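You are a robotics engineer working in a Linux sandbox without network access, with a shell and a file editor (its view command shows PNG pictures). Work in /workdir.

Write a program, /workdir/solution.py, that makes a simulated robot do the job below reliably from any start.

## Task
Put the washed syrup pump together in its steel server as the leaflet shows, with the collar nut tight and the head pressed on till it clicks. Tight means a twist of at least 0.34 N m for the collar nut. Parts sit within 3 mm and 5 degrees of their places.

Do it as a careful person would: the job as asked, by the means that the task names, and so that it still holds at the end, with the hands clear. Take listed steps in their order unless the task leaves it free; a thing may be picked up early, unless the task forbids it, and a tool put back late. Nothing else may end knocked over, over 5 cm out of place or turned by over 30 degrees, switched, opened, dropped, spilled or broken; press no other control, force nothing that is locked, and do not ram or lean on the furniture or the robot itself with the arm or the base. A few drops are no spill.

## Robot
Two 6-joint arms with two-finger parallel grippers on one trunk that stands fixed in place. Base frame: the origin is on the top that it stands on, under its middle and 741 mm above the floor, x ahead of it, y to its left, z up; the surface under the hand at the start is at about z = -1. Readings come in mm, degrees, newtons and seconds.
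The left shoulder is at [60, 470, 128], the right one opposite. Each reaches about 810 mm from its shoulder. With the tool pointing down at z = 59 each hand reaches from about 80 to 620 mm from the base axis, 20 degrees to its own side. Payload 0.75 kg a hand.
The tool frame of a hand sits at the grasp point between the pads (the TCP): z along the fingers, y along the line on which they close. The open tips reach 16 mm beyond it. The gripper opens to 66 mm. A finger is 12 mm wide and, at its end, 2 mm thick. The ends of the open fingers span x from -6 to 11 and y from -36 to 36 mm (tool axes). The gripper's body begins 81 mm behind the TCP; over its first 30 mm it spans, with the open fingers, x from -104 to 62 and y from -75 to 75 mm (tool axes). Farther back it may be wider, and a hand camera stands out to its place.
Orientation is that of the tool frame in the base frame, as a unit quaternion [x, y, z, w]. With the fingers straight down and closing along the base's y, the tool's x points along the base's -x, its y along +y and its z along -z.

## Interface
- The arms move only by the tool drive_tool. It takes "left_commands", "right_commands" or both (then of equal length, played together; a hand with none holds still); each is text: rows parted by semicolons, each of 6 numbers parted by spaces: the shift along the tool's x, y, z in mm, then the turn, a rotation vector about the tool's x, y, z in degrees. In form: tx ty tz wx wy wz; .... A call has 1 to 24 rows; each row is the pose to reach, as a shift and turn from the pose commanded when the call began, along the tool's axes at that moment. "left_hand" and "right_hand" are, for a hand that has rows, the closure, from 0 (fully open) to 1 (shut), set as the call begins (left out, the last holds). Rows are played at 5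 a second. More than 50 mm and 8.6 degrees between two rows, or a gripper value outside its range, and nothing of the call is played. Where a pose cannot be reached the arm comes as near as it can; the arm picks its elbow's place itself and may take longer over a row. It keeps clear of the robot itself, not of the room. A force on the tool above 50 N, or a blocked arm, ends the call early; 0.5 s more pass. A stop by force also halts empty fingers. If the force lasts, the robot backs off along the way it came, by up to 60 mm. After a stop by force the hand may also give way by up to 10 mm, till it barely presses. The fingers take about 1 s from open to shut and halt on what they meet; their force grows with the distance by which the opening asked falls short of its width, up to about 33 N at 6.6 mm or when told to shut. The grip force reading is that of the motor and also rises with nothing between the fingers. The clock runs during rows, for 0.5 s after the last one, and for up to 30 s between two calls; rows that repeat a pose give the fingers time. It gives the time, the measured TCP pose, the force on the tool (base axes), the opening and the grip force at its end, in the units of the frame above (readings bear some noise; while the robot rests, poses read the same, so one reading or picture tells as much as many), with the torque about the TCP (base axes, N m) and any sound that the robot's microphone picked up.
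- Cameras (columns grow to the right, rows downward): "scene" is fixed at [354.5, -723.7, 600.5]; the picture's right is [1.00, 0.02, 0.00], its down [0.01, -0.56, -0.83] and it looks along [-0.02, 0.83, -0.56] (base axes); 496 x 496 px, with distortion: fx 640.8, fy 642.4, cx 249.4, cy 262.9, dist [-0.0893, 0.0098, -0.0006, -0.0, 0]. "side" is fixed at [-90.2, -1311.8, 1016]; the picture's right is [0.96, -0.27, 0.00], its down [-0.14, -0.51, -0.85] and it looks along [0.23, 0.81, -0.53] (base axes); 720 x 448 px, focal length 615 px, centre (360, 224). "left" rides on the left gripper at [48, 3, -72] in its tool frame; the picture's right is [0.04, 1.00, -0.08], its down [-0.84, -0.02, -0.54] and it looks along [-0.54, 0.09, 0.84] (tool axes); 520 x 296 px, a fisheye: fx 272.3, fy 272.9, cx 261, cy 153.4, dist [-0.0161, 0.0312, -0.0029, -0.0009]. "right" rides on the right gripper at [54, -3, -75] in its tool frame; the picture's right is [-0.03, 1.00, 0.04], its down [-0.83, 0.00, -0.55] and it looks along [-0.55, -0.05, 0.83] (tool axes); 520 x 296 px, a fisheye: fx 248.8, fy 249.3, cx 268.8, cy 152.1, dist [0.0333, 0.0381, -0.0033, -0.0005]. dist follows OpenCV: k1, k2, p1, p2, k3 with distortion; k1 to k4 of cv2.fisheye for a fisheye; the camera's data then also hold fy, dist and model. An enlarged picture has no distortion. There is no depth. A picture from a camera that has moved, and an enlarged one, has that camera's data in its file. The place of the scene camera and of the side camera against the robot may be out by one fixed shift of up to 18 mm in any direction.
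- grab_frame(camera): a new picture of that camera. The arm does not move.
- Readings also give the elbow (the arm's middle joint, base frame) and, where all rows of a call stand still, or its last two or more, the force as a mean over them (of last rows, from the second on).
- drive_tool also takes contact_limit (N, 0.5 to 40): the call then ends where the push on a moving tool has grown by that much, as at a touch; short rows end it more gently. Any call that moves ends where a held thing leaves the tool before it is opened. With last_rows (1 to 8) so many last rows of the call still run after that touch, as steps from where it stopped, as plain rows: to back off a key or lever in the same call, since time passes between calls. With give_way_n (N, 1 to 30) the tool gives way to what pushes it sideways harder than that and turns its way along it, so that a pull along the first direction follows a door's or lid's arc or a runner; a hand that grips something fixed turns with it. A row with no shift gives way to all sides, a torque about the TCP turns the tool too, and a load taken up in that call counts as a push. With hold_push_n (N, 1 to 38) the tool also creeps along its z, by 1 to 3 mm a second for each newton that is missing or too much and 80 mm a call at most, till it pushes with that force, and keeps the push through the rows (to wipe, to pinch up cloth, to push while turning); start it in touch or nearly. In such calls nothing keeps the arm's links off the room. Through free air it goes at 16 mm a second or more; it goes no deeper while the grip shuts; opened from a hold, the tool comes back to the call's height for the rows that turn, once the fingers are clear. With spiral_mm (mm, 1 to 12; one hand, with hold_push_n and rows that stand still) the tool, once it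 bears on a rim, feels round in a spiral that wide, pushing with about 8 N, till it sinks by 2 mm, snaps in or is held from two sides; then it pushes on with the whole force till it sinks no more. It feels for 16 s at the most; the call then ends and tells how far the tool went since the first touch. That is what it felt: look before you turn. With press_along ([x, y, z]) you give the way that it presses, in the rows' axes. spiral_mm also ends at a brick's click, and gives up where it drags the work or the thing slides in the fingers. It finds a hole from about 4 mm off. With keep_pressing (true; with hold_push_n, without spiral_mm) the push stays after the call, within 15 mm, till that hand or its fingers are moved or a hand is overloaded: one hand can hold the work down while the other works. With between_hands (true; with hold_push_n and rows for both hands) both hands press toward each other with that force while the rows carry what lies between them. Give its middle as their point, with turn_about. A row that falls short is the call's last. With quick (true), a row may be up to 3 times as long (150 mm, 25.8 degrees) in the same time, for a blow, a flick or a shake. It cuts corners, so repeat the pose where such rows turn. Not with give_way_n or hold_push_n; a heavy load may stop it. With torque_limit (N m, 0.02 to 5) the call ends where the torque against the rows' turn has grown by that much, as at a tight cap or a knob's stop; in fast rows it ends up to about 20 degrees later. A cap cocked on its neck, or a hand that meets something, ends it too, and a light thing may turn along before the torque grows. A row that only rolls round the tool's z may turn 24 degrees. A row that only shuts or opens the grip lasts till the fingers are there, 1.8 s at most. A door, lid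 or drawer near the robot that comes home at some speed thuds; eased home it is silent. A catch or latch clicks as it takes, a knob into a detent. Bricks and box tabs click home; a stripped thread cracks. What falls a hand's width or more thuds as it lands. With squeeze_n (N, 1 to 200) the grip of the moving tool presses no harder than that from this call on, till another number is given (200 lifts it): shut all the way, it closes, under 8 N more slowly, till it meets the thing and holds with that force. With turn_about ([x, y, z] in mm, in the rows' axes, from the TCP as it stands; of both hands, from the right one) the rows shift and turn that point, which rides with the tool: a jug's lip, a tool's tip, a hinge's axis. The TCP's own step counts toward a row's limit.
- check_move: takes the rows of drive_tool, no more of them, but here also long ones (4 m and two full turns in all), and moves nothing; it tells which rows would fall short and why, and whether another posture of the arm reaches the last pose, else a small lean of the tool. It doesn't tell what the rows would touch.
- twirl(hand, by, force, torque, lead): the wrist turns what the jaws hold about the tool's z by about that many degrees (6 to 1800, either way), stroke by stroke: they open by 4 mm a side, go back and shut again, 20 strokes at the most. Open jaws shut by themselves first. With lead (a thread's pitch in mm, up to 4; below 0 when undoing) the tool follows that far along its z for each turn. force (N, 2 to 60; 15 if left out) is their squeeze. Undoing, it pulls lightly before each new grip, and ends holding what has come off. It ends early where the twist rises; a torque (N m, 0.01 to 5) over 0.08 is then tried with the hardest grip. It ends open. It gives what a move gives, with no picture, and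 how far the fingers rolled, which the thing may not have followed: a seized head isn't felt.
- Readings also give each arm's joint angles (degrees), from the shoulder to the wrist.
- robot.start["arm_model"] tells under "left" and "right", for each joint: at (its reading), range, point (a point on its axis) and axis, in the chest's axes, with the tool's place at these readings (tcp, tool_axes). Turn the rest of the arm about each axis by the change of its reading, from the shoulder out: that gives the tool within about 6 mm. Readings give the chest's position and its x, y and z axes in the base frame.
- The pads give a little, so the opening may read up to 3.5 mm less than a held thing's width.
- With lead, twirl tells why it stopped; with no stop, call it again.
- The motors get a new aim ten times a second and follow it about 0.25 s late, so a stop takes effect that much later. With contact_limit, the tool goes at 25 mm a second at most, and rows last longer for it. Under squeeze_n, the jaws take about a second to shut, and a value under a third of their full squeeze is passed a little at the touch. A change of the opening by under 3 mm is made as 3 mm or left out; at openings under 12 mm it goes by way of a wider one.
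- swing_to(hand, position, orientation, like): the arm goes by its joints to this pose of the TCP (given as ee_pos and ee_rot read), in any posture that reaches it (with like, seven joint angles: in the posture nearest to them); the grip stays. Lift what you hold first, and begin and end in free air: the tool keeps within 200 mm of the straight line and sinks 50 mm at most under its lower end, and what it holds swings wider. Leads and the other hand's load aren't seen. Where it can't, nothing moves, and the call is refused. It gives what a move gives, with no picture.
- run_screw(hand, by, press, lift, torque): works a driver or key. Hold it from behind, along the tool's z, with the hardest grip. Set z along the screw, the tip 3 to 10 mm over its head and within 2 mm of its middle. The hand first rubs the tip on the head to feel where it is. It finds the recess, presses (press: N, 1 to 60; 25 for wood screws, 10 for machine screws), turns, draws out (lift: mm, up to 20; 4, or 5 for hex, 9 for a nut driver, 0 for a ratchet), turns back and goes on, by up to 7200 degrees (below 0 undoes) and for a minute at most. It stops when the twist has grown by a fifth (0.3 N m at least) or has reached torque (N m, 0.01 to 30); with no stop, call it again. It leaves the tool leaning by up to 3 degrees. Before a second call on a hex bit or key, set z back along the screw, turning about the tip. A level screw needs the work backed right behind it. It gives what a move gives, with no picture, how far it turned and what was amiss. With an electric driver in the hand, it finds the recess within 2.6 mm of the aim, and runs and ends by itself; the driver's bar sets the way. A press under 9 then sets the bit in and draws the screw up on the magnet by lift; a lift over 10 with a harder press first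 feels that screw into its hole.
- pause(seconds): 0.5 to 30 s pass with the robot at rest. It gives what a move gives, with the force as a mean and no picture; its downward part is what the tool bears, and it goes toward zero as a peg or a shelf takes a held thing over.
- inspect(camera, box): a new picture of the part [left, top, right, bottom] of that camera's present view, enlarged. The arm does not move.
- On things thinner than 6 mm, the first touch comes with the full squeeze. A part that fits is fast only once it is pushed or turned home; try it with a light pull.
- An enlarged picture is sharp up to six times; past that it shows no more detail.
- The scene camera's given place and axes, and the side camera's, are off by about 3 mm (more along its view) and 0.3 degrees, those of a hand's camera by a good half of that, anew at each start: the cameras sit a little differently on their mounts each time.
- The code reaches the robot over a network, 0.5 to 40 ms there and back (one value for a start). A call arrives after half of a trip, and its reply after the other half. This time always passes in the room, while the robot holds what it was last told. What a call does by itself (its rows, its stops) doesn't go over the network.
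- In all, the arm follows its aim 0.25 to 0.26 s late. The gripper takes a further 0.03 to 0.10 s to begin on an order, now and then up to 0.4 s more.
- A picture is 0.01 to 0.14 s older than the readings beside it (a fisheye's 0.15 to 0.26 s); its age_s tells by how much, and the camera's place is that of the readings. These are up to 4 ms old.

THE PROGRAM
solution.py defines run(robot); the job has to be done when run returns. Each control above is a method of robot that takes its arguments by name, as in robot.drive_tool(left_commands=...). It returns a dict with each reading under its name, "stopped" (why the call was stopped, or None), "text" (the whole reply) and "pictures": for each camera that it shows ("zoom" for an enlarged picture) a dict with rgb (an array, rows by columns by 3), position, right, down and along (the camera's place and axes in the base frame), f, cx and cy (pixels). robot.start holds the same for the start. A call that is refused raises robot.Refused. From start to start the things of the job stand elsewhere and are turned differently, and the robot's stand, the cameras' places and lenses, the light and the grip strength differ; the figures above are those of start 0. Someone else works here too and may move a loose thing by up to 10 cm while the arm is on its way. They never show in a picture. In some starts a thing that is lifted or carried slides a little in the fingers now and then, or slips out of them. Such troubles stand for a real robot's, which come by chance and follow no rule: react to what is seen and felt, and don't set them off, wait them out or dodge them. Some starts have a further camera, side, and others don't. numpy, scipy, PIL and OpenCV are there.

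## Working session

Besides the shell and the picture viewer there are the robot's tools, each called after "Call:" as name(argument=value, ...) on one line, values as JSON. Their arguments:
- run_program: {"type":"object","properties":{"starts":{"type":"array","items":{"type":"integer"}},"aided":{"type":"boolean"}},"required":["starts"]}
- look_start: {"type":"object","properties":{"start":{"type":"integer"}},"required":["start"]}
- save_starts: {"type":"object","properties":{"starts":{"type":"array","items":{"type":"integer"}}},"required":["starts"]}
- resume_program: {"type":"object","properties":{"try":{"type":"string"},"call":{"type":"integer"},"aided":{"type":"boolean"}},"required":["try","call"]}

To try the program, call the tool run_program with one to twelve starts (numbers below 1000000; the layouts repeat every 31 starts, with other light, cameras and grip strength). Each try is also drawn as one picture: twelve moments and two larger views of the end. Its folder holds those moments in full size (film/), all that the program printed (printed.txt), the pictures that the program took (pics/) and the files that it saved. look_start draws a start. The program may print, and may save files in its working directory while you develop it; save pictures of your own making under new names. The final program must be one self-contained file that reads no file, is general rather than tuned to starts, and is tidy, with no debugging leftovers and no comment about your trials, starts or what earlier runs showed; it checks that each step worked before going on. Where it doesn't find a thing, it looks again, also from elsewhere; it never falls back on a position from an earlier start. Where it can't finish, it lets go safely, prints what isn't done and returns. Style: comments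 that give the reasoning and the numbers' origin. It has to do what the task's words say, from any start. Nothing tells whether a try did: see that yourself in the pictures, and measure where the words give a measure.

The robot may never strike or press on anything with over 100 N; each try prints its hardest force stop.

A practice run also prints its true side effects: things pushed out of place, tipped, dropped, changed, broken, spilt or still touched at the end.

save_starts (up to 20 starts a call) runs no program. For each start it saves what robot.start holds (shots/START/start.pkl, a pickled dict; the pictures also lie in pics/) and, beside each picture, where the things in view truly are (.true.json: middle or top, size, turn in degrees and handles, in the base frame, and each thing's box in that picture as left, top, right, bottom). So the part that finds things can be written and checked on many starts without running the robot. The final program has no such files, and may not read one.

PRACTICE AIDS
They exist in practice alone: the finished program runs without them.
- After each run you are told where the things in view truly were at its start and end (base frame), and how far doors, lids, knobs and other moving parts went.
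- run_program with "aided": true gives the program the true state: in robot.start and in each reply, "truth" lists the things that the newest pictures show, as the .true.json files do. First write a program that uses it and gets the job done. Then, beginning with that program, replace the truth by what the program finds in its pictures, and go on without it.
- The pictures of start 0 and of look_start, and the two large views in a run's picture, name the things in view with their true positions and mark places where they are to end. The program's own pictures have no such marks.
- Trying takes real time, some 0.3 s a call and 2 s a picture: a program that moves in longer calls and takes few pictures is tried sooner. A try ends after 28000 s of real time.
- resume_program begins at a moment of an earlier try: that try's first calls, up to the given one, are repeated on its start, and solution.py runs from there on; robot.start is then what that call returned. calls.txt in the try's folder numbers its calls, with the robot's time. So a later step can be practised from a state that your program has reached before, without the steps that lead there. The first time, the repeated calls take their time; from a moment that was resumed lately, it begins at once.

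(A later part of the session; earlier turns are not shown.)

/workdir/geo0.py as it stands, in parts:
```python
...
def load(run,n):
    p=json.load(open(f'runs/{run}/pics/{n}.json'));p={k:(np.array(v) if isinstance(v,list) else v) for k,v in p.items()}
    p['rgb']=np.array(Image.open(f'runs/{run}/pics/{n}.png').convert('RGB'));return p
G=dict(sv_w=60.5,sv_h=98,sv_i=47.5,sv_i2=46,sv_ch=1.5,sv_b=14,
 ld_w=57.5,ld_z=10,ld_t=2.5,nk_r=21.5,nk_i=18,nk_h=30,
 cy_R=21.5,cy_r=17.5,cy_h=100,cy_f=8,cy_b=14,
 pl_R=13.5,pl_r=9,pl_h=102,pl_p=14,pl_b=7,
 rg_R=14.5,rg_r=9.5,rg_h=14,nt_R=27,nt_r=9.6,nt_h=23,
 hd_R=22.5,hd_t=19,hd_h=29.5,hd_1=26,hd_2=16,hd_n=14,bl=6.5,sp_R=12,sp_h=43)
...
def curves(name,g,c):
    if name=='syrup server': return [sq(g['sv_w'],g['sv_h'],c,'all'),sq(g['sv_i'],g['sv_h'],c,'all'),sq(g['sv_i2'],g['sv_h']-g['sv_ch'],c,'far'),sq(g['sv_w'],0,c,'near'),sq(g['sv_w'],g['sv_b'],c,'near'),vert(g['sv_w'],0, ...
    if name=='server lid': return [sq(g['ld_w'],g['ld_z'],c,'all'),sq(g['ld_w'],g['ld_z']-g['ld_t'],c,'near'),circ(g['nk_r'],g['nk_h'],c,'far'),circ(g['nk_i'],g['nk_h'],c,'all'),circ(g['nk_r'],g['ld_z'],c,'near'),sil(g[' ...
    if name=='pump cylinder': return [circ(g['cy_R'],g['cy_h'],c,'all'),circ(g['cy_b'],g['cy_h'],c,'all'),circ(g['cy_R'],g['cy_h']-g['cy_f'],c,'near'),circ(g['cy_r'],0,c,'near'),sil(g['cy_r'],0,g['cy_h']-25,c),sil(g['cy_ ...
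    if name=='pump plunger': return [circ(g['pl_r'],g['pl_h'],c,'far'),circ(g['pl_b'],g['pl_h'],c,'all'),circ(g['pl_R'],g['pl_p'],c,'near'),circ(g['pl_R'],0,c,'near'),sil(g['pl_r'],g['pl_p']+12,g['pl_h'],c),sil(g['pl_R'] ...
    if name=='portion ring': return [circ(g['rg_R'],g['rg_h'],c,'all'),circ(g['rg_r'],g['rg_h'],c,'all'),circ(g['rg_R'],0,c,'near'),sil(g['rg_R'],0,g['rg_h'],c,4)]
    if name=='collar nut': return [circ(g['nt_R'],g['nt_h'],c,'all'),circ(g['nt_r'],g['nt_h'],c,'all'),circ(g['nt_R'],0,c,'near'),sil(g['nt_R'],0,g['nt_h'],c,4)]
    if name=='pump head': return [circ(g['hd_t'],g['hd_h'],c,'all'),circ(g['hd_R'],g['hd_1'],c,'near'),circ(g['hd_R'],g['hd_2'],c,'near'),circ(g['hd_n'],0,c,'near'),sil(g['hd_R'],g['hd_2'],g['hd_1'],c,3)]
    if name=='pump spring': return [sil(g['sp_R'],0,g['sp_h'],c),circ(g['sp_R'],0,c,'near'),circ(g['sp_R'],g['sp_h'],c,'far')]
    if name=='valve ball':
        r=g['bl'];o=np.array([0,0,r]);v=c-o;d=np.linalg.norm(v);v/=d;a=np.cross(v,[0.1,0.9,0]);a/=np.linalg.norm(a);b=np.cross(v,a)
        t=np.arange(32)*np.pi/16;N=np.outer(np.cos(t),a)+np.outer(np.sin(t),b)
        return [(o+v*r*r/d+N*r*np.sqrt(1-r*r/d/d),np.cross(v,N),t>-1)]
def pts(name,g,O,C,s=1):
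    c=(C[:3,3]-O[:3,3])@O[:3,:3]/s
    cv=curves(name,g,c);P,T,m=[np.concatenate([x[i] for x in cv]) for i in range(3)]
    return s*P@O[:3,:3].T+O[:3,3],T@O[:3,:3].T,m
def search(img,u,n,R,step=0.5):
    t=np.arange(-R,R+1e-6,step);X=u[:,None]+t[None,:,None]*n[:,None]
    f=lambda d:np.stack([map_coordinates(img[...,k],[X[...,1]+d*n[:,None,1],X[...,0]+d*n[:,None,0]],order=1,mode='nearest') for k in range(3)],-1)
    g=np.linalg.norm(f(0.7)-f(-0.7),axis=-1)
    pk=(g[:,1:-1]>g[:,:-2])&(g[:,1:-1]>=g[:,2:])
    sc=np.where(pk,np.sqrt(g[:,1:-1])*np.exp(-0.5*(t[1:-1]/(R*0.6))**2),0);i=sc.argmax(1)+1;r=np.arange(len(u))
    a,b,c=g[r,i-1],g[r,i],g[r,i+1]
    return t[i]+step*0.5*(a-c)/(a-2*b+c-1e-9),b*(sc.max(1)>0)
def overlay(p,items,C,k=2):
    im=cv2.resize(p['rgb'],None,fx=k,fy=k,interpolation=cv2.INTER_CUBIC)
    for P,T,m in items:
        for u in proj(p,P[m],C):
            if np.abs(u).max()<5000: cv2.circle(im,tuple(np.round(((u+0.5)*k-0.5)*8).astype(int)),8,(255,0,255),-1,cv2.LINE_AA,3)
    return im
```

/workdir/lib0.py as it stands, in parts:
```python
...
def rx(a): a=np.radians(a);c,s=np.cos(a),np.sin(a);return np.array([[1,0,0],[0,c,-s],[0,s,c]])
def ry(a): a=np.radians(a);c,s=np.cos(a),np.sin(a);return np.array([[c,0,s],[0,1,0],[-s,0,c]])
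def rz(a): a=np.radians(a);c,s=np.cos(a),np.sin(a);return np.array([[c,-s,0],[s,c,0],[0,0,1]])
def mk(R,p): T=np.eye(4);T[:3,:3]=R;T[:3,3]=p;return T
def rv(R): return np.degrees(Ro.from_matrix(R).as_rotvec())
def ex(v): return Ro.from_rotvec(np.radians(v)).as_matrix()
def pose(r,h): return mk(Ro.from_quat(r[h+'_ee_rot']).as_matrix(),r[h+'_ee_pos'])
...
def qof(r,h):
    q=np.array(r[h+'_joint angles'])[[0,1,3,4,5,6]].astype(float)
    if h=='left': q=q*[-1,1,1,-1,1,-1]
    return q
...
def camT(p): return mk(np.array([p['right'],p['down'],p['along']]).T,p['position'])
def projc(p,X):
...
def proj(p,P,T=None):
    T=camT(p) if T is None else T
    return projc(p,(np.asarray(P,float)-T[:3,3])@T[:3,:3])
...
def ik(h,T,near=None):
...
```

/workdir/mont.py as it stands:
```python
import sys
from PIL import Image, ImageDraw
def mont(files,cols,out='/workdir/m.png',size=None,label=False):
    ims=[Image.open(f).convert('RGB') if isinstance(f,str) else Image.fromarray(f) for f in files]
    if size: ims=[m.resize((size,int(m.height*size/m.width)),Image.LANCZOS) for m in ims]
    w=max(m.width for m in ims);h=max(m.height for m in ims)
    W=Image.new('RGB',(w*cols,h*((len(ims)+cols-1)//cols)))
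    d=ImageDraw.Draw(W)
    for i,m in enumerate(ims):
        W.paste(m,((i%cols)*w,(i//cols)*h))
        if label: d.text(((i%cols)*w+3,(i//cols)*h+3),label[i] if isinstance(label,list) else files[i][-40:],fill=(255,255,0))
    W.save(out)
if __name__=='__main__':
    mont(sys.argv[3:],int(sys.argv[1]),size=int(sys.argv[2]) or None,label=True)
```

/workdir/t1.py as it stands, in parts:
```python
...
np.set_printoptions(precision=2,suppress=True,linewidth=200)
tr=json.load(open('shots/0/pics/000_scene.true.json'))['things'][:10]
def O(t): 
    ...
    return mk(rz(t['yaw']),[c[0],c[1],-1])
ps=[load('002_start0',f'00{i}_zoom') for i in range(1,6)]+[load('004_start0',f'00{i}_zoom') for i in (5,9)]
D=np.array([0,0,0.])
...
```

View /workdir/m.png

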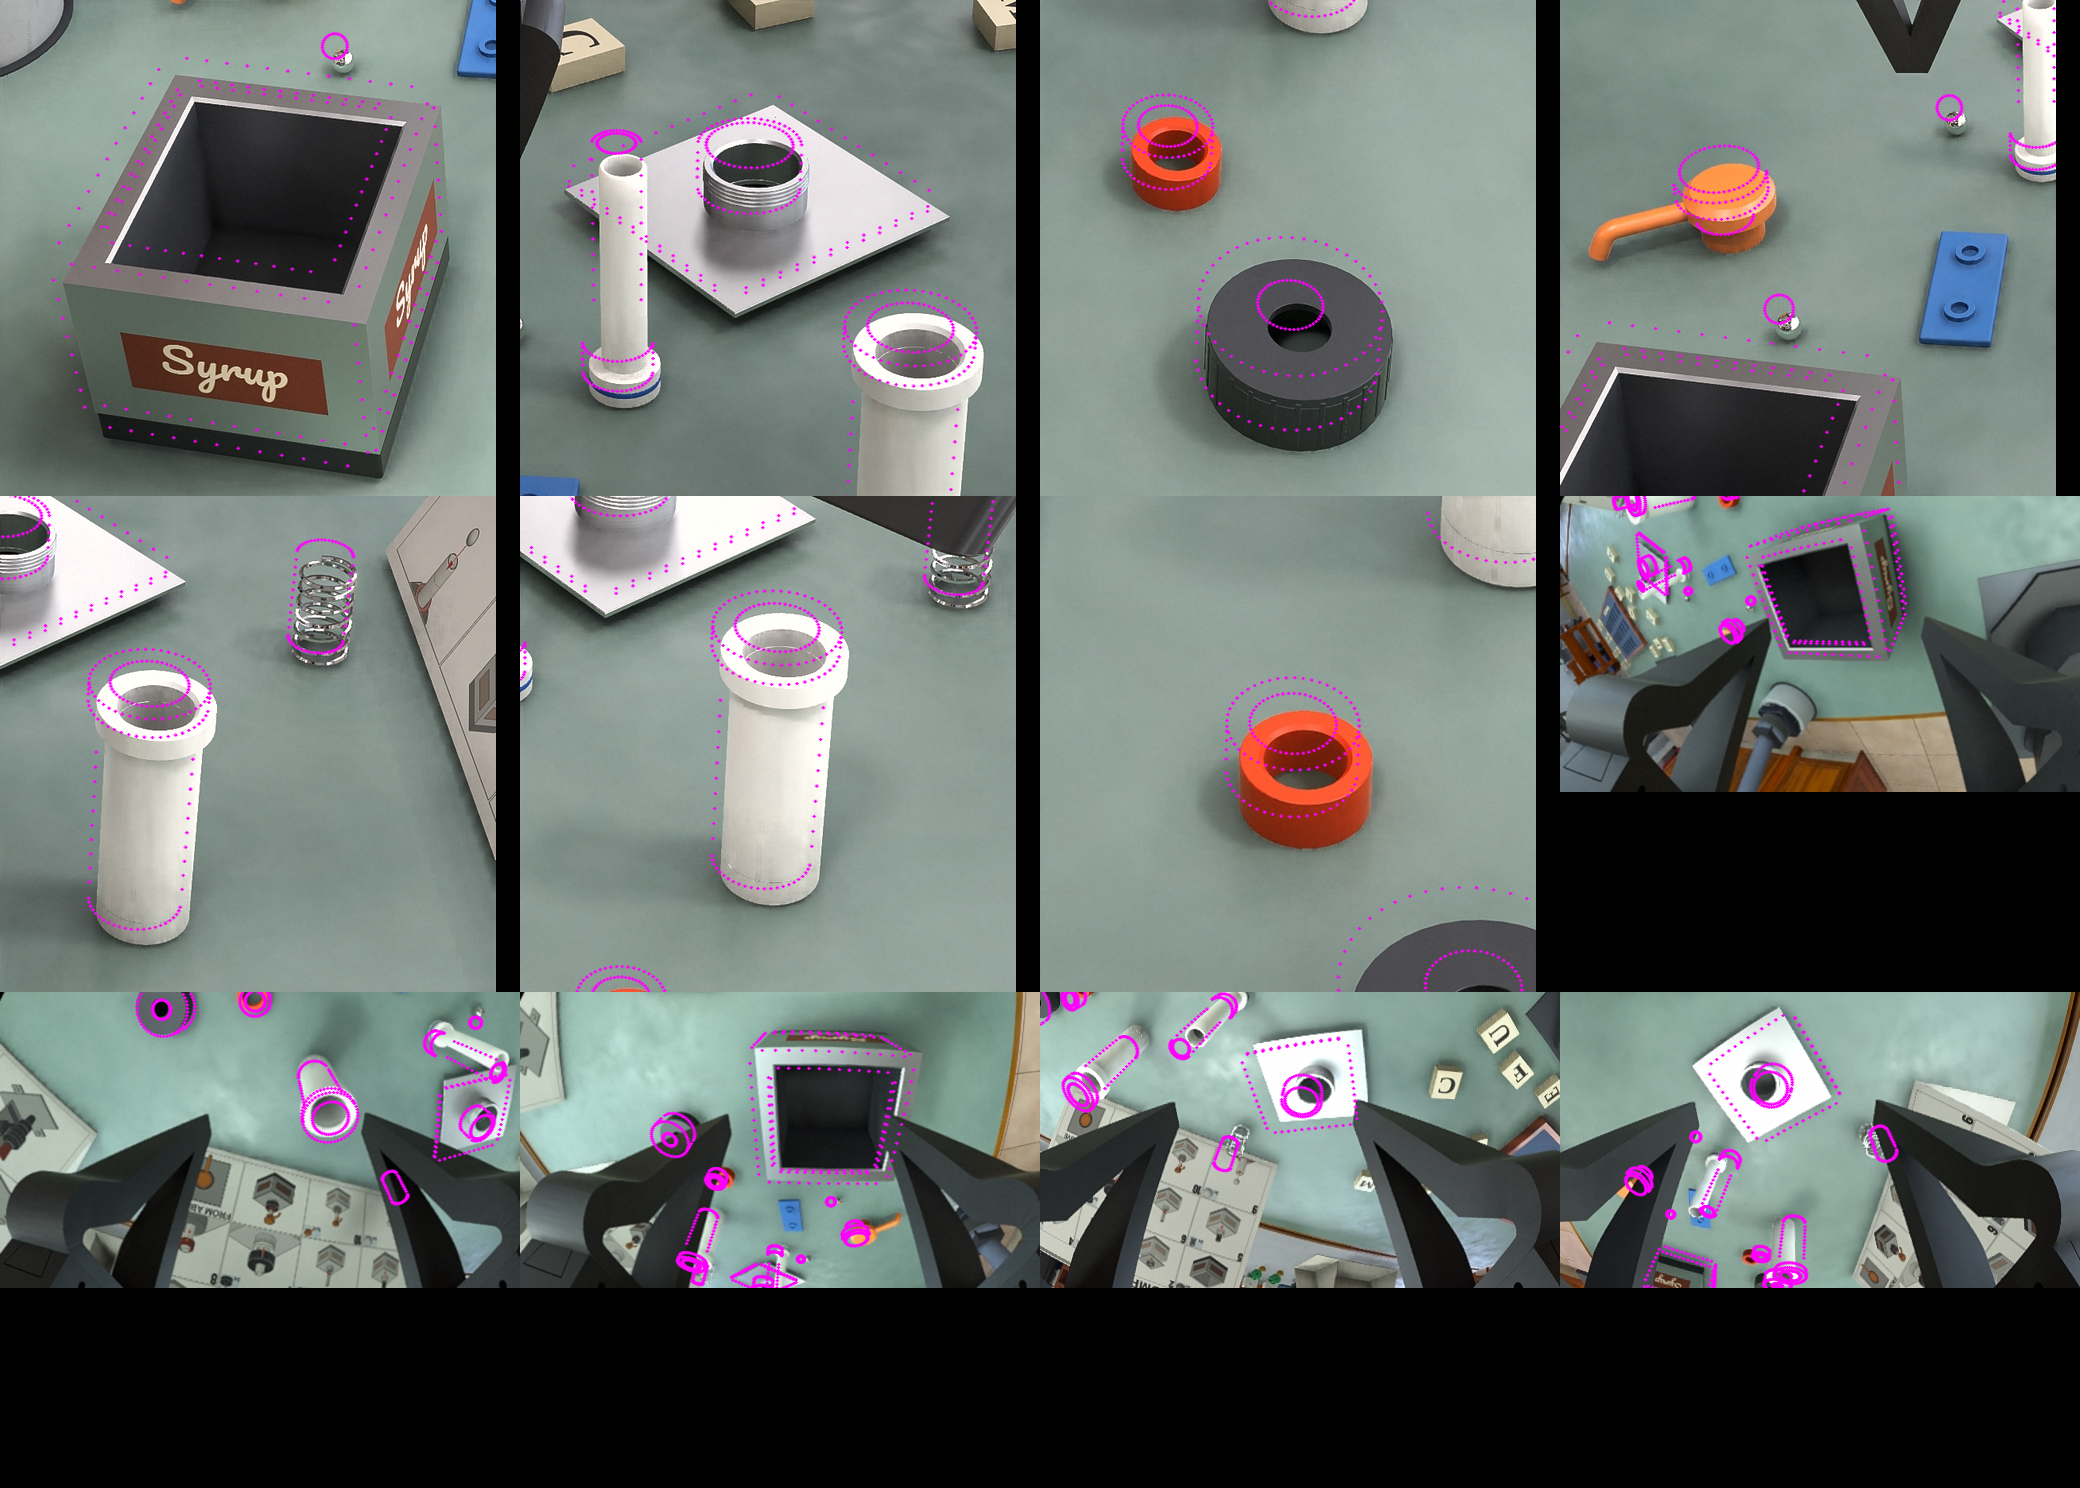

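```bash
cd /workdir; cat > t2.py <<'E'
from geo0 import *
from mont import mont
np.set_printoptions(precision=2,suppress=True,linewidth=200)
tr=json.load(open('shots/0/pics/000_scene.true.json'))['things'][:10]
def O0(t): 
    c=np.array(t['centre'],float)
    if t['name']=='pump head': c=c+rz(t['yaw'])@[0,24,0]
    return np.array([c[0],c[1],t['yaw']])
ps=[load('002_start0',f'00{i}_zoom') for i in range(1,6)]+[load('004_start0',f'00{i}_zoom') for i in (5,9)]+[load('004_start0',f'011_zoom')]
vis=[[0],[1,5],[6,8],[9,3,7],[2,4],[2],[6],[8]]
ps[-1]=load('004_start0','011_zoom')
imgs=[gaussian_filter(p['rgb'].astype(float),(0.7,0.7,0)) for p in ps]
keys=list(G);G.update(ld_z=9,ld_t=2,nk_h=29.5);g0=np.array([G[k] for k in keys],float);o0=np.array([O0(t) for t in tr])
def un(x):
    C=camT(ps[0]);C=mk(ex(x[3:6])@C[:3,:3],C[:3,3]+x[:3]);o=o0+x[6:36].reshape(10,3)
    return C,[mk(rz(a[2]),[a[0],a[1],-1]) for a in o],dict(zip(keys,g0+x[36:]))
x=np.zeros(36+len(keys));x[:3]=[-2,4,6]
sig=np.r_[[10]*3,[.3]*3,[.3,.3,.5]*10,[2]*len(keys)];sig[6+27:6+29]=1
for k in('sv_w','sv_h','ld_w','cy_h','pl_h','nk_h'): sig[36+keys.index(k)]=0.25
for it,R in enumerate([12,10,8,6,4,4,3,3,2.5,2.5]):
    C,Os,g=un(x);obs=[]
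    for p,img,v in zip(ps,imgs,vis):
        for i in v:
            P,T,m=pts(tr[i]['name'],g,Os[i],C);u=proj(p,P,C);t=proj(p,P+0.1*T,C)-u;n=t[:,::-1]*[1,-1];n/=np.linalg.norm(n,axis=1)[:,None]
            d,s=search(img,u,n,R);m=m&(s>4)&(u>3).all(1)&(u<492).all(1)
            obs.append((p,i,m,(u+n*d[:,None])[m],n[m]))
    def f(x):
        C,Os,g=un(x)
        r=np.concatenate([((proj(p,pts(tr[i]['name'],g,Os[i],C)[0][m],C)-u)*n).sum(1) for p,i,m,u,n in obs])
        c=R/5;r=np.sign(r)*np.sqrt(np.log1p((r/c)**2))
        return np.r_[r*0.7,x/(sig if it>2 else np.r_[sig[:36],[.02]*len(keys)])]
    x=least_squares(f,x,max_nfev=6).x
C,Os,g=un(x);print(x[:6]);print(x[6:36].reshape(10,3).T);print({k:round(float(v),2) for k,v in g.items()})
pickle.dump((Os,g),open('geo.pkl','wb'))
ims=[overlay(p,[pts(tr[i]['name'],g,Os[i],C) for i in v],C,1) for p,v in zip(ps,vis)]
mont(ims,4)
E
python3 t2.py
```

```text
[-2.24  0.8  13.92 -0.27  0.24 -0.12]
[[-0.25  0.34  0.46  0.19 -0.07 -0.48 -0.29  0.2  -0.11  0.04]
 [-0.08 -0.07  0.86 -0.22  0.18  0.43 -0.58 -0.3  -0.18 -0.56]
 [ 0.51 -0.31 -0.   -0.    0.    0.    0.    0.    0.    0.  ]]
{'sv_w': 60.78, 'sv_h': 98.08, 'sv_i': 48.48, 'sv_i2': 46.98, 'sv_ch': 1.61, 'sv_b': 19.27, 'ld_w': 57.5, 'ld_z': 9.6, 'ld_t': 2.31, 'nk_r': 21.84, 'nk_i': 19.24, 'nk_h': 29.43, 'cy_R': 21.59, 'cy_r': 17.64, 'cy_h': 98.89, 'cy_f': 8.48, 'cy_b': 13.44, 'pl_R': 13.31, 'pl_r': 8.83, 'pl_h': 101.68, 'pl_p': 11.54, 'pl_b': 7.71, 'rg_R': 14.67, 'rg_r': 9.04, 'rg_h': 13.3, 'nt_R': 27.37, 'nt_r': 9.46, 'nt_h': 22.26, 'hd_R': 22.52, 'hd_t': 18.58, 'hd_h': 29.27, 'hd_1': 25.31, 'hd_2': 17.43, 'hd_n': 15.69, 'bl': 5.95, 'sp_R': 11.21, 'sp_h': 43.06}
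```

View /workdir/m.png

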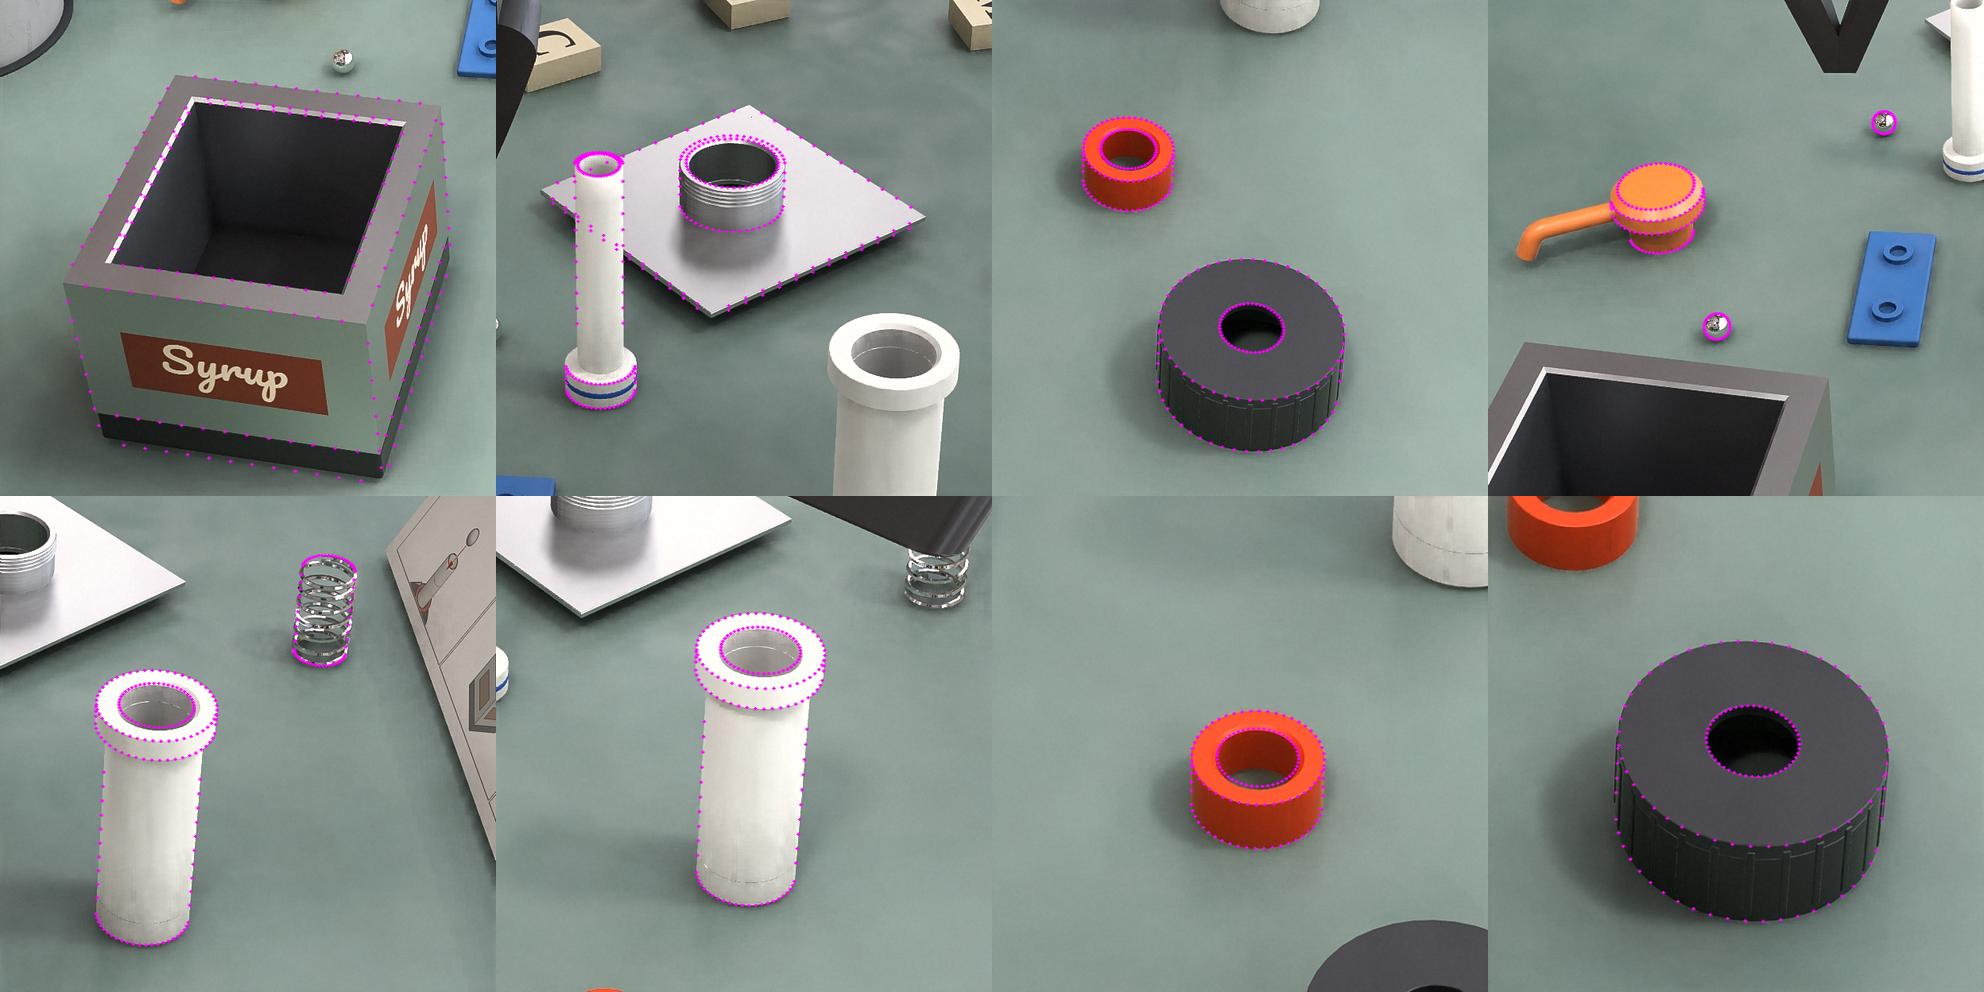

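```bash
cd /workdir; cat > t3.py <<'E'
from geo0 import *
from mont import mont
import sys
np.set_printoptions(precision=2,suppress=True,linewidth=200)
_,g=pickle.load(open('geo.pkl','rb'));g.update(ld_z=8,nk_h=29.5,sv_b=17,cy_h=99.5)
def curves2(name,g,c):
    cv=curves_(name,g,c)
    if name=='syrup server': return [cv[0],cv[1],cv[5]]
    return cv
import geo0;curves_=geo0.curves;geo0.curves=curves2
out={}
for st in (0,10,3):
    L=pickle.load(open(f'runs/006_start{st}/log.pkl','rb'))
    tr=[t for t in json.load(open(f'shots/{st}/pics/000_scene.true.json'))['things'][:10] if t['name'] not in('valve ball','pump spring')]
    ref={'syrup server':(121.4,98),'server lid':(115,29.7),'pump cylinder':(43,99.6),'pump plunger':(26.7,101.7)}
    s=np.mean([t['size'][2]/ref[t['name']][1] for t in tr if t['name'] in ref and t['name']!='server lid']);z0=np.mean([t['centre'][2]-t['size'][2]/2 for t in tr])
    print(st,s,z0)
    def O(t):
        c=np.array(t['centre'],float)
        if t['name']=='pump head': c=c+rz(t['yaw'])@[0,24*s,0]
        return mk(rz(t['yaw']),[c[0],c[1],z0])
    Os=[O(t) for t in tr];res=[];ims=[]
    for h in('right','left'):
        E=[e for e in L if e[0]=='p'+h]
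        st_=np.stack([e[1]['pictures'][h]['rgb'] for e in E]).astype(float).mean(-1)
        mask=(np.percentile(st_,60,axis=0)<85);mask[:90]=0;mask=cv2.dilate(mask.astype(np.uint8),np.ones((7,7)))>0
        mask[200:,:200]=1;mask[200:,330:]=1
        for e in E:
            p=e[1]['pictures'][h];C0=camT(p);C0[:3,:3]=Ro.from_matrix(C0[:3,:3]).as_matrix()
            img=gaussian_filter(p['rgb'].astype(float),(0.6,0.6,0))
            def model(C):
                A=[pts(t['name'],g,o,C,s) for t,o in zip(tr,Os)];P,T,m=[np.concatenate([a[i] for a in A]) for i in range(3)]
                ids=np.concatenate([[k]*len(a[0]) for k,a in enumerate(A)])
                u=proj(p,P,C);t=proj(p,P+0.1*T,C)-u;n=t[:,::-1]*[1,-1];n/=np.linalg.norm(n,axis=1)[:,None]+1e-12
                m=m&(u>4).all(1)&(u[:,0]<515)&(u[:,1]<291)&(np.linalg.norm(P-C[:3,3],axis=1)<480)
                m[m]=~mask[u[m,1].astype(int),u[m,0].astype(int)]
                return P[m],u[m],n[m],ids[m]
            sm=gaussian_filter(p['rgb'].astype(float),(1.2,1.2,0));gy,gx=np.gradient(sm,axis=(0,1))
            P,u,n,ids=model(C0)
            if len(P)<60: continue
            best=(-1,)
            for roll in np.arange(-5,5.1,1):
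                Cr=mk(C0[:3,:3]@rz(roll),C0[:3,3]);Xc=(P-Cr[:3,3])@Cr[:3,:3]
                for a in np.arange(-6,6.1,0.4):
                    Rb=np.array([rx(a)@ry(b) for b in np.arange(-6,6.1,0.4)])
                    U=np.clip(projc(p,np.einsum('ni,kij->knj',Xc[::3],Rb)).round().astype(int),0,[519,295])
                    v=np.linalg.norm(gx[U[...,1],U[...,0]]*n[::3,0,None]+gy[U[...,1],U[...,0]]*n[::3,1,None],axis=-1)
                    sc=np.minimum(v,12).mean(1);k=sc.argmax()
                    if sc[k]>best[0]: best=(sc[k],mk(Cr[:3,:3]@Rb[k],C0[:3,3]))
            C=best[1]
            for R in(6,5,4,3,2,2,1.5):
                P,u,n,ids=model(C);d,sn=search(img,u,n,R);k=sn>4;U=(u+n*d[:,None])[k]
                un=lambda x:mk(ex(x[3:])@C[:3,:3],C[:3,3]+x[:3])
                def f(x):
                    r=((proj(p,P[k],un(x))-U)*n[k]).sum(1);return np.r_[np.sign(r)*np.sqrt(np.log1p((r/(R/4))**2)),(C[:3,3]+x[:3]-C0[:3,3])/10]
                sol=least_squares(f,np.zeros(6),max_nfev=8);C=un(sol.x)
            inl=(k&(np.abs(d)<0.7));cov=np.linalg.inv(sol.jac.T@sol.jac+1e-9*np.eye(6))
            nob=sum((inl[ids==i].sum()>25) for i in set(ids))
            res.append(dict(h=h,C=C,C0=C0,T=pose(e[4],h),cmd=e[3][h],q=qof(e[4],h),inl=inl.mean(),n=nob,cov=cov,F=e[4][h+'_force']))
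            ims.append(overlay(p,[(P,None,inl)],C,1))
    out[st]=res
    mont(ims[::5],4,out=f'm{st}.png')
pickle.dump(out,open('poses.pkl','wb'))
E
time python3 t3.py; python3 - <<'E'
from lib0 import *
np.set_printoptions(precision=1,suppress=True,linewidth=200)
out=pickle.load(open('poses.pkl','rb'))
for r in out[0]:
    if r['inl']<0.6 or r['n']<2: continue
    Tt=r['C']@np.linalg.inv(r['C0'])@r['T']
    print(r['h'][0],r['n'],round(r['inl'],2),r['q'].round(),'dp',Tt[:3,3]-r['T'][:3,3],'dR',rv(Tt[:3,:3]@r['T'][:3,:3].T),'tool',rv(r['T'][:3,:3].T@Tt[:3,:3]),'dq',ik(r['h'],Tt)-ik(r['h'],r['T']))
E
```

```text
0 1.002321972254801 -1.0
10 1.002321972254801 -0.8571428571428571
3 1.0123476669102915 -5.571428571428571
r 3 0.84 [  33.  -38.  129.   16.   72. -128.] dp [ 1.9 -0.5  1.2] dR [-1.2 -0.8 -1.2] tool [-0.8  1.6  0.7] dq [ 1.6  0.  -0.5 -2.3 -0.3  3. ]
r 3 0.82 [  32.  -38.  130.   17.   72. -129.] dp [ 1.8 -0.6  1.2] dR [-1.3 -0.8 -1.2] tool [-0.8  1.6  0.7] dq [ 1.6  0.  -0.5 -2.4 -0.3  3. ]
r 3 0.83 [  32.  -38.  130.   16.   72. -128.] dp [ 1.8 -0.8  1.1] dR [-1.3 -0.8 -1.2] tool [-0.8  1.6  0.7] dq [ 1.6 -0.  -0.4 -2.4 -0.3  3. ]
r 4 0.82 [54. 20. 69. -1. 74. 52.] dp [0.3 5.5 1.3] dR [-0.2 -1.3 -1.3] tool [ 0.4 -1.5  0.9] dq [ 1.   0.6 -1.1 -1.9 -0.1  2.3]
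r 2 0.74 [ 56.  39.  41.   5.  90. -69.] dp [ 0.6  4.5 -1.4] dR [-0.4 -0.8 -1.6] tool [0.6 1.  1.4] dq [ 0.6  1.2 -1.9 -1.2  0.5  2.1]
r 2 0.93 [ 36.  -6. 102.   7.  68.  83.] dp [-0.2 -0.8  1.2] dR [ 0.1 -1.7 -1.4] tool [-1.4 -1.4  0.9] dq [ 0.7 -1.1  1.2 -1.5 -1.7  2.2]
r 2 0.91 [ 36.  -8. 102.   7.  68.  83.] dp [-0.4 -0.7  1.2] dR [ 0.2 -1.7 -1.5] tool [-1.5 -1.3  1. ] dq [ 0.7 -1.1  1.2 -1.5 -1.8  2.3]
r 2 0.92 [ 36.  -6. 102.   7.  68.  83.] dp [-0.2 -0.6  1.1] dR [ 0.1 -1.7 -1.4] tool [-1.5 -1.3  1. ] dq [ 0.7 -1.1  1.2 -1.5 -1.7  2.2]
r 3 0.89 [ 54.  -8. 112.  -2.  83. -54.] dp [2.2 2.6 2. ] dR [-0.5 -1.8 -0.9] tool [1.4 1.  1.1] dq [ 1.   0.2 -0.6 -1.5 -0.1  2.3]
r 5 0.72 [ 50.  41.  34.   0. 104.  26.] dp [-0.1  4.9 -0.2] dR [-0.6 -1.6 -1.9] tool [ 1.2 -1.3  1.9] dq [ 1.   0.8 -1.5 -1.7  0.1  2.4]
r 4 0.66 [ 58.  23.  65.   6.  74. -26.] dp [0.3 4.2 0.2] dR [-0.3 -0.9 -1.4] tool [1.3 0.2 1. ] dq [ 0.8  0.6 -1.  -1.6 -0.1  2.2]
r 4 0.64 [ 58.  23.  66.   6.  73. -26.] dp [0.3 4.3 0.6] dR [-0.3 -0.9 -1.4] tool [1.3 0.2 1. ] dq [ 0.8  0.6 -1.  -1.6  0.   2.2]
r 4 0.64 [ 58.  23.  66.   6.  74. -26.] dp [0.9 4.3 0.6] dR [-0.3 -0.8 -1.3] tool [1.2 0.2 0.9] dq [ 0.7  0.7 -1.3 -1.4  0.2  2. ]
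r 4 0.81 [ 48.  22.  64.   1. 104.  63.] dp [1.7 5.7 0.7] dR [-1.2 -2.  -1.5] tool [ 0.5 -1.9  1.9] dq [ 1.1  1.  -1.7 -1.8  0.3  2.6]
r 3 0.82 [ 67.  -5. 106.  -4.  89.  -1.] dp [2.4 4.2 2.6] dR [ 0.4 -1.6 -1.1] tool [ 1.1 -0.8  1.3] dq [ 0.6  0.3 -0.8 -1.  -0.2  1.9]
r 4 0.82 [61. 32. 51. -6. 85. 82.] dp [-0.2  4.6  1.7] dR [ 0.4 -1.8 -1.5] tool [-0.8 -1.8  1.3] dq [ 0.9  0.2 -0.3 -1.9 -0.8  2.3]
r 4 0.79 [62. 32. 50. -6. 86. 82.] dp [1.  4.7 1.5] dR [ 0.4 -1.4 -1.4] tool [-0.7 -1.4  1.3] dq [ 0.7  0.6 -1.  -1.4 -0.3  2. ]
r 4 0.82 [62. 32. 50. -6. 85. 82.] dp [-0.4  4.6  1.4] dR [ 0.4 -1.8 -1.5] tool [-0.8 -1.8  1.3] dq [ 0.9  0.1 -0.2 -1.9 -0.9  2.3]
r 5 0.79 [68. 13. 78.  3. 68. 22.] dp [3.7 5.9 4.3] dR [ 0.1  0.1 -1.2] tool [ 0.2 -0.2  1.2] dq [-0.   1.3 -2.7 -0.3  1.2  1.3]
r 4 0.66 [ 64. -29. 116. -16.  78.  48.] dp [ 1.9 -0.2  7.4] dR [ 1.7 -1.  -1.3] tool [-0.8 -1.5  1.7] dq [-0.  -0.8 -0.5 -0.5 -0.3  1.4]
r 3 0.81 [ 51. -18. 115.   0.  83. -32.] dp [2.7 1.2 1.8] dR [-0.1 -1.4 -1.2] tool [ 1.4 -0.1  1.2] dq [ 0.6 -0.1 -0.3 -1.2 -0.5  1.9]
r 3 0.82 [ 51. -18. 115.   0.  83. -32.] dp [2.6 1.  1.9] dR [-0.  -1.4 -1.2] tool [ 1.4 -0.1  1.3] dq [ 0.5 -0.1 -0.2 -1.1 -0.4  1.9]
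r 3 0.82 [ 51. -18. 115.   0.  83. -32.] dp [2.7 1.2 1.7] dR [ 0.  -1.4 -1.2] tool [ 1.3 -0.2  1.2] dq [ 0.5 -0.1 -0.2 -1.1 -0.5  1.8]
r 5 0.77 [ 61.  -1.  91. -12.  69.  56.] dp [0.  6.6 3.3] dR [ 0.3 -1.5 -1. ] tool [ 0.2 -1.7  0.7] dq [ 1.3  0.7 -1.  -2.1 -0.1  2.6]
r 3 0.67 [68. 28. 53.  1. 83. -9.] dp [3.3 5.4 4.5] dR [-0.1  0.3 -1.7] tool [0.2 0.2 1.7] dq [-0.   2.2 -4.5 -0.2  2.5  1.8]
r 4 0.87 [ 37. -10. 102.  -2.  82. -38.] dp [0.9 1.1 2. ] dR [-0.6 -1.6 -1.2] tool [1.8 0.3 1.1] dq [ 1.1 -0.3  0.  -1.7 -0.5  2.4]
r 4 0.84 [ 37. -12. 102.  -2.  82. -38.] dp [0.9 0.8 2. ] dR [-0.5 -1.5 -1.2] tool [1.7 0.2 1.1] dq [ 1.  -0.3  0.  -1.7 -0.5  2.3]
r 4 0.88 [ 36. -10. 102.  -2.  82. -38.] dp [0.9 1.  2.1] dR [-0.7 -1.6 -1.2] tool [1.8 0.4 1. ] dq [ 1.1 -0.3 -0.  -1.8 -0.4  2.4]
r 4 0.86 [ 50.   9.  86.   3.  99. -97.] dp [2.5 3.6 0.6] dR [-1.4 -1.9 -1.1] tool [0.  2.  1.6] dq [ 1.1  0.7 -1.1 -1.8  0.2  2.4]
r 6 0.77 [ 56.  32.  45.   0. 102.  60.] dp [ 0.3  5.  -0.1] dR [-0.3 -1.9 -1.8] tool [ 0.2 -2.   1.7] dq [ 1.   0.6 -0.9 -1.9 -0.4  2.4]
r 3 0.77 [ 52.  27.  58.  10.  84. -72.] dp [ 1.3  4.8 -1.2] dR [-0.8 -0.7 -1.4] tool [0.4 1.2 1.2] dq [ 0.8  1.2 -1.8 -1.5  0.5  2.1]
r 3 0.78 [ 52.  27.  57.   9.  85. -72.] dp [ 1.6  4.6 -2.1] dR [-0.6 -0.7 -1.3] tool [0.5 1.1 1. ] dq [ 0.6  1.  -1.4 -1.3  0.2  1.8]
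r 3 0.8 [ 52.  27.  57.   9.  85. -72.] dp [ 1.6  4.8 -1.4] dR [-0.8 -0.7 -1.4] tool [0.4 1.2 1.2] dq [ 0.7  1.2 -1.8 -1.4  0.5  2.1]
r 4 0.8 [ 46.  33.  49.   2. 107.  91.] dp [ 1.   5.5 -1. ] dR [-1.3 -2.1 -1.7] tool [-0.6 -2.1  2. ] dq [ 1.2  0.9 -1.5 -2.1  0.   2.5]
r 4 0.81 [ 54. -26. 121.   4.  80.  11.] dp [2.  1.8 2.8] dR [-0.2 -1.5 -1.1] tool [ 1.3 -1.   0.9] dq [ 1.2 -0.  -0.5 -1.6 -0.3  2.4]
r 4 0.71 [48. 30. 55.  1. 88. 23.] dp [0.  4.7 0.5] dR [-0.7 -1.6 -1.5] tool [ 1.4 -1.2  1.3] dq [ 1.1  0.4 -0.8 -1.9 -0.2  2.4]
r 4 0.71 [48. 31. 54.  1. 89. 24.] dp [0.1 4.7 0.7] dR [-0.6 -1.7 -1.5] tool [ 1.4 -1.4  1.3] dq [ 1.1  0.4 -0.7 -2.  -0.3  2.4]
r 4 0.7 [48. 31. 54.  1. 88. 23.] dp [-0.   4.9  0.7] dR [-0.7 -1.6 -1.5] tool [ 1.4 -1.2  1.3] dq [ 1.1  0.5 -0.9 -1.9 -0.1  2.4]
l 2 0.67 [-36. -11. 112.  -4.  71. -29.] dp [ 5.6 -1.9 -0.1] dR [ 0.8 -2.6  0.1] tool [-1.1 -2.5  0.2] dq [-1.2  0.   0.1  2.5 -1.8 -1.8]
l 2 0.7 [-35. -11. 113.  -4.  71. -28.] dp [ 5.7 -1.7 -0.5] dR [ 0.8 -2.6  0.2] tool [-1.1 -2.5  0.2] dq [-1.1  0.   0.2  2.5 -1.9 -1.7]
l 2 0.71 [-35. -11. 113.  -4.  71. -28.] dp [ 5.7 -2.  -0.4] dR [ 0.8 -2.6  0.2] tool [-1.1 -2.5  0.2] dq [-1.1  0.   0.1  2.5 -1.9 -1.8]
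l 5 0.8 [-56.   4.  98.  -0.  70.  27.] dp [  0.3 -10.    0.8] dR [-0.5 -3.1 -0.1] tool [-2.9 -0.9  0.5] dq [-2.   0.3 -0.2  2.8 -2.1 -2.5]
l 3 0.68 [-61.  -4. 100.  13.  75. -88.] dp [ 1.4 -5.5  2.7] dR [-0.7 -3.4 -0.1] tool [ 2.1 -2.8  0.1] dq [-1.7 -0.4  0.6  3.2 -1.9 -2.5]
l 4 0.72 [-61.  -6. 100.  13.  75. -88.] dp [ 1.3 -5.5  3.1] dR [-0.8 -3.3 -0.1] tool [ 2.1 -2.7  0.1] dq [-1.7 -0.4  0.5  3.2 -1.9 -2.5]
l 3 0.69 [-61.  -4. 100.  13.  75. -88.] dp [ 1.4 -5.7  3. ] dR [-0.7 -3.4 -0.1] tool [ 2.1 -2.8  0.1] dq [-1.7 -0.3  0.5  3.2 -1.9 -2.5]
l 3 0.86 [-54.  27.  54.  -1.  89.  14.] dp [ -0.3 -10.4   0.4] dR [-0.1 -3.5  0.7] tool [-3.3 -1.5 -0.2] dq [-1.9  0.2 -0.1  3.2 -2.2 -2.2]
l 5 0.67 [-58.  10.  80.  -1.  90.  -9.] dp [ 2.2 -8.3 -1.7] dR [-0.7 -3.5  0.4] tool [-2.2 -2.8 -0.4] dq [-1.6 -0.   0.4  2.7 -2.8 -2.1]
l 2 0.68 [-41. -37. 122.  10.  76.  21.] dp [ 6.2 -4.4  5.5] dR [-0.3 -2.4  0.2] tool [-2.  -1.3 -0. ] dq [-1.3  0.3 -0.6  1.9 -1.4 -1.7]
l 2 0.68 [-41. -37. 122.  10.  76.  21.] dp [ 6.1 -5.5  6. ] dR [-0.1 -2.4  0.3] tool [-2.1 -1.2 -0.1] dq [-1.8  0.5 -0.8  2.3 -1.2 -2.2]
l 2 0.65 [-42. -37. 123.  10.  76.  21.] dp [ 5.9 -5.4  5.2] dR [-0.2 -2.5  0.3] tool [-2.2 -1.3 -0.1] dq [-1.9  0.4 -0.6  2.4 -1.4 -2.4]
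l 3 0.62 [-52.  34.  51.  -3.  87.  25.] dp [ 8.7 -5.7 -7.5] dR [-2.2 -0.3  0.6] tool [ 0.1 -2.2 -0.7] dq [ 0.8  0.8  0.3 -1.2 -3.   0.2]
l 4 0.73 [-46. -20. 118.  -7.  60.  34.] dp [-0.5 -8.4  3.5] dR [ 0.2 -3.2  0.1] tool [-3.  -0.5  1. ] dq [-3.3 -0.2 -0.1  4.1 -2.  -4.1]
l 3 0.71 [-30.  11.  76.  -1.  96.  52.] dp [ 1.2 -5.9 -2.2] dR [ 1.  -3.2  0.7] tool [-3.2  0.5 -0.8] dq [-1.8 -0.8  1.4  2.3 -2.9 -2.4]
l 3 0.7 [-30.  12.  76.  -1.  97.  53.] dp [ 0.8 -5.2 -2.6] dR [ 0.9 -3.3  0.7] tool [-3.3  0.4 -0.9] dq [-1.7 -1.   1.8  2.3 -3.2 -2.4]
l 3 0.72 [-30.  12.  76.  -1.  97.  52.] dp [ 1.  -5.5 -2.4] dR [ 0.9 -3.2  0.7] tool [-3.3  0.5 -0.8] dq [-1.7 -0.9  1.6  2.3 -3.  -2.4]
l 3 0.88 [-56.  17.  72.   3.  76.   4.] dp [  0.1 -10.5   2.1] dR [-0.5 -3.4  0.3] tool [-2.7 -2.1  0.3] dq [-1.9  0.3 -0.3  3.3 -2.1 -2.3]
l 3 0.73 [-48.  -3.  95.   0.  83. -49.] dp [ 5.7 -3.4 -1.2] dR [-0.  -3.   0.4] tool [ 0.1 -3.  -0.2] dq [-1.  -0.1  0.5  2.4 -2.4 -1.5]
l 4 0.75 [-48.  -3.  95.   0.  82. -50.] dp [ 5.9 -3.4 -1. ] dR [-0.  -3.   0.4] tool [ 0.1 -3.  -0.2] dq [-0.9 -0.1  0.4  2.4 -2.4 -1.5]
l 3 0.72 [-48.  -3.  95.   0.  82. -50.] dp [ 5.6 -3.3 -1. ] dR [-0.1 -3.1  0.4] tool [ 0.1 -3.1 -0.2] dq [-1.  -0.2  0.6  2.5 -2.5 -1.6]
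l 5 0.8 [-53.  20.  66.   6.  83.  46.] dp [ -1.7 -11.3   2.5] dR [-0.3 -3.3  0.3] tool [-3.3  0.3 -0.1] dq [-2.1  0.3 -0.4  3.  -1.7 -2.5]
l 3 0.88 [-50.  33.  49.  -6.  86. -20.] dp [ 1.6 -8.  -0.9] dR [ 0.1 -3.4  0.9] tool [-1.9 -3.  -0.1] dq [-1.5 -0.1  0.5  3.2 -2.6 -1.9]
l 4 0.73 [-58.   7.  88.   3.  79. -50.] dp [ 6.8 -7.2  1.1] dR [-0.4 -2.3  0.2] tool [ 0.1 -2.4 -0.2] dq [-0.6  0.8 -1.1  1.9 -1.2 -1.1]
l 3 0.65 [-48.  -8. 104.  -4.  72. -84.] dp [ 2.  -1.4 -0.4] dR [ 0.1 -3.2  0.3] tool [ 1.8 -2.6  0.4] dq [-1.5 -0.8  1.2  3.  -2.5 -2. ]
l 3 0.61 [-48.  -9. 104.  -4.  72. -84.] dp [ 2.3 -0.9 -0.9] dR [-0.  -3.2  0.3] tool [ 1.9 -2.5  0.3] dq [-1.3 -0.9  1.4  2.8 -2.7 -1.9]
l 3 0.67 [-48.  -9. 105.  -4.  72. -84.] dp [ 2.3 -0.9 -0.5] dR [ 0.  -3.2  0.2] tool [ 1.9 -2.5  0.4] dq [-1.3 -0.9  1.2  2.8 -2.5 -1.8]
l 3 0.89 [-51.  17.  72.  -4.  73.  17.] dp [-0.6 -9.7  2.2] dR [-0.1 -3.4  0.4] tool [-3.1 -1.4  0.5] dq [-2.   0.  -0.   3.4 -2.2 -2.4]
l 5 0.69 [-57.  19.  72.   2.  86. -49.] dp [ 3.4 -7.5 -1.1] dR [-0.2 -3.4  0.5] tool [-0.3 -3.4 -0.4] dq [-1.4  0.3 -0.   2.9 -2.1 -2. ]
l 3 0.7 [-62. -19. 111.  11.  71. -97.] dp [ 1.3 -2.8  2.9] dR [-1.2 -3.2 -0. ] tool [ 2.8 -2.   0.3] dq [-1.7 -1.   1.1  3.1 -2.2 -2.4]
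l 3 0.72 [-62. -20. 111.  11.  72. -97.] dp [ 1.3 -3.   3.4] dR [-1.1 -3.1  0. ] tool [ 2.6 -2.   0.2] dq [-1.7 -0.8  0.9  3.  -2.  -2.4]
l 3 0.71 [-62. -20. 111.  11.  72. -98.] dp [ 1.4 -2.9  2.9] dR [-1.1 -3.2 -0. ] tool [ 2.7 -2.   0.2] dq [-1.7 -0.9  1.   3.1 -2.2 -2.4]
real	1m41.291s
user	1m39.656s
sys	0m1.044s
```

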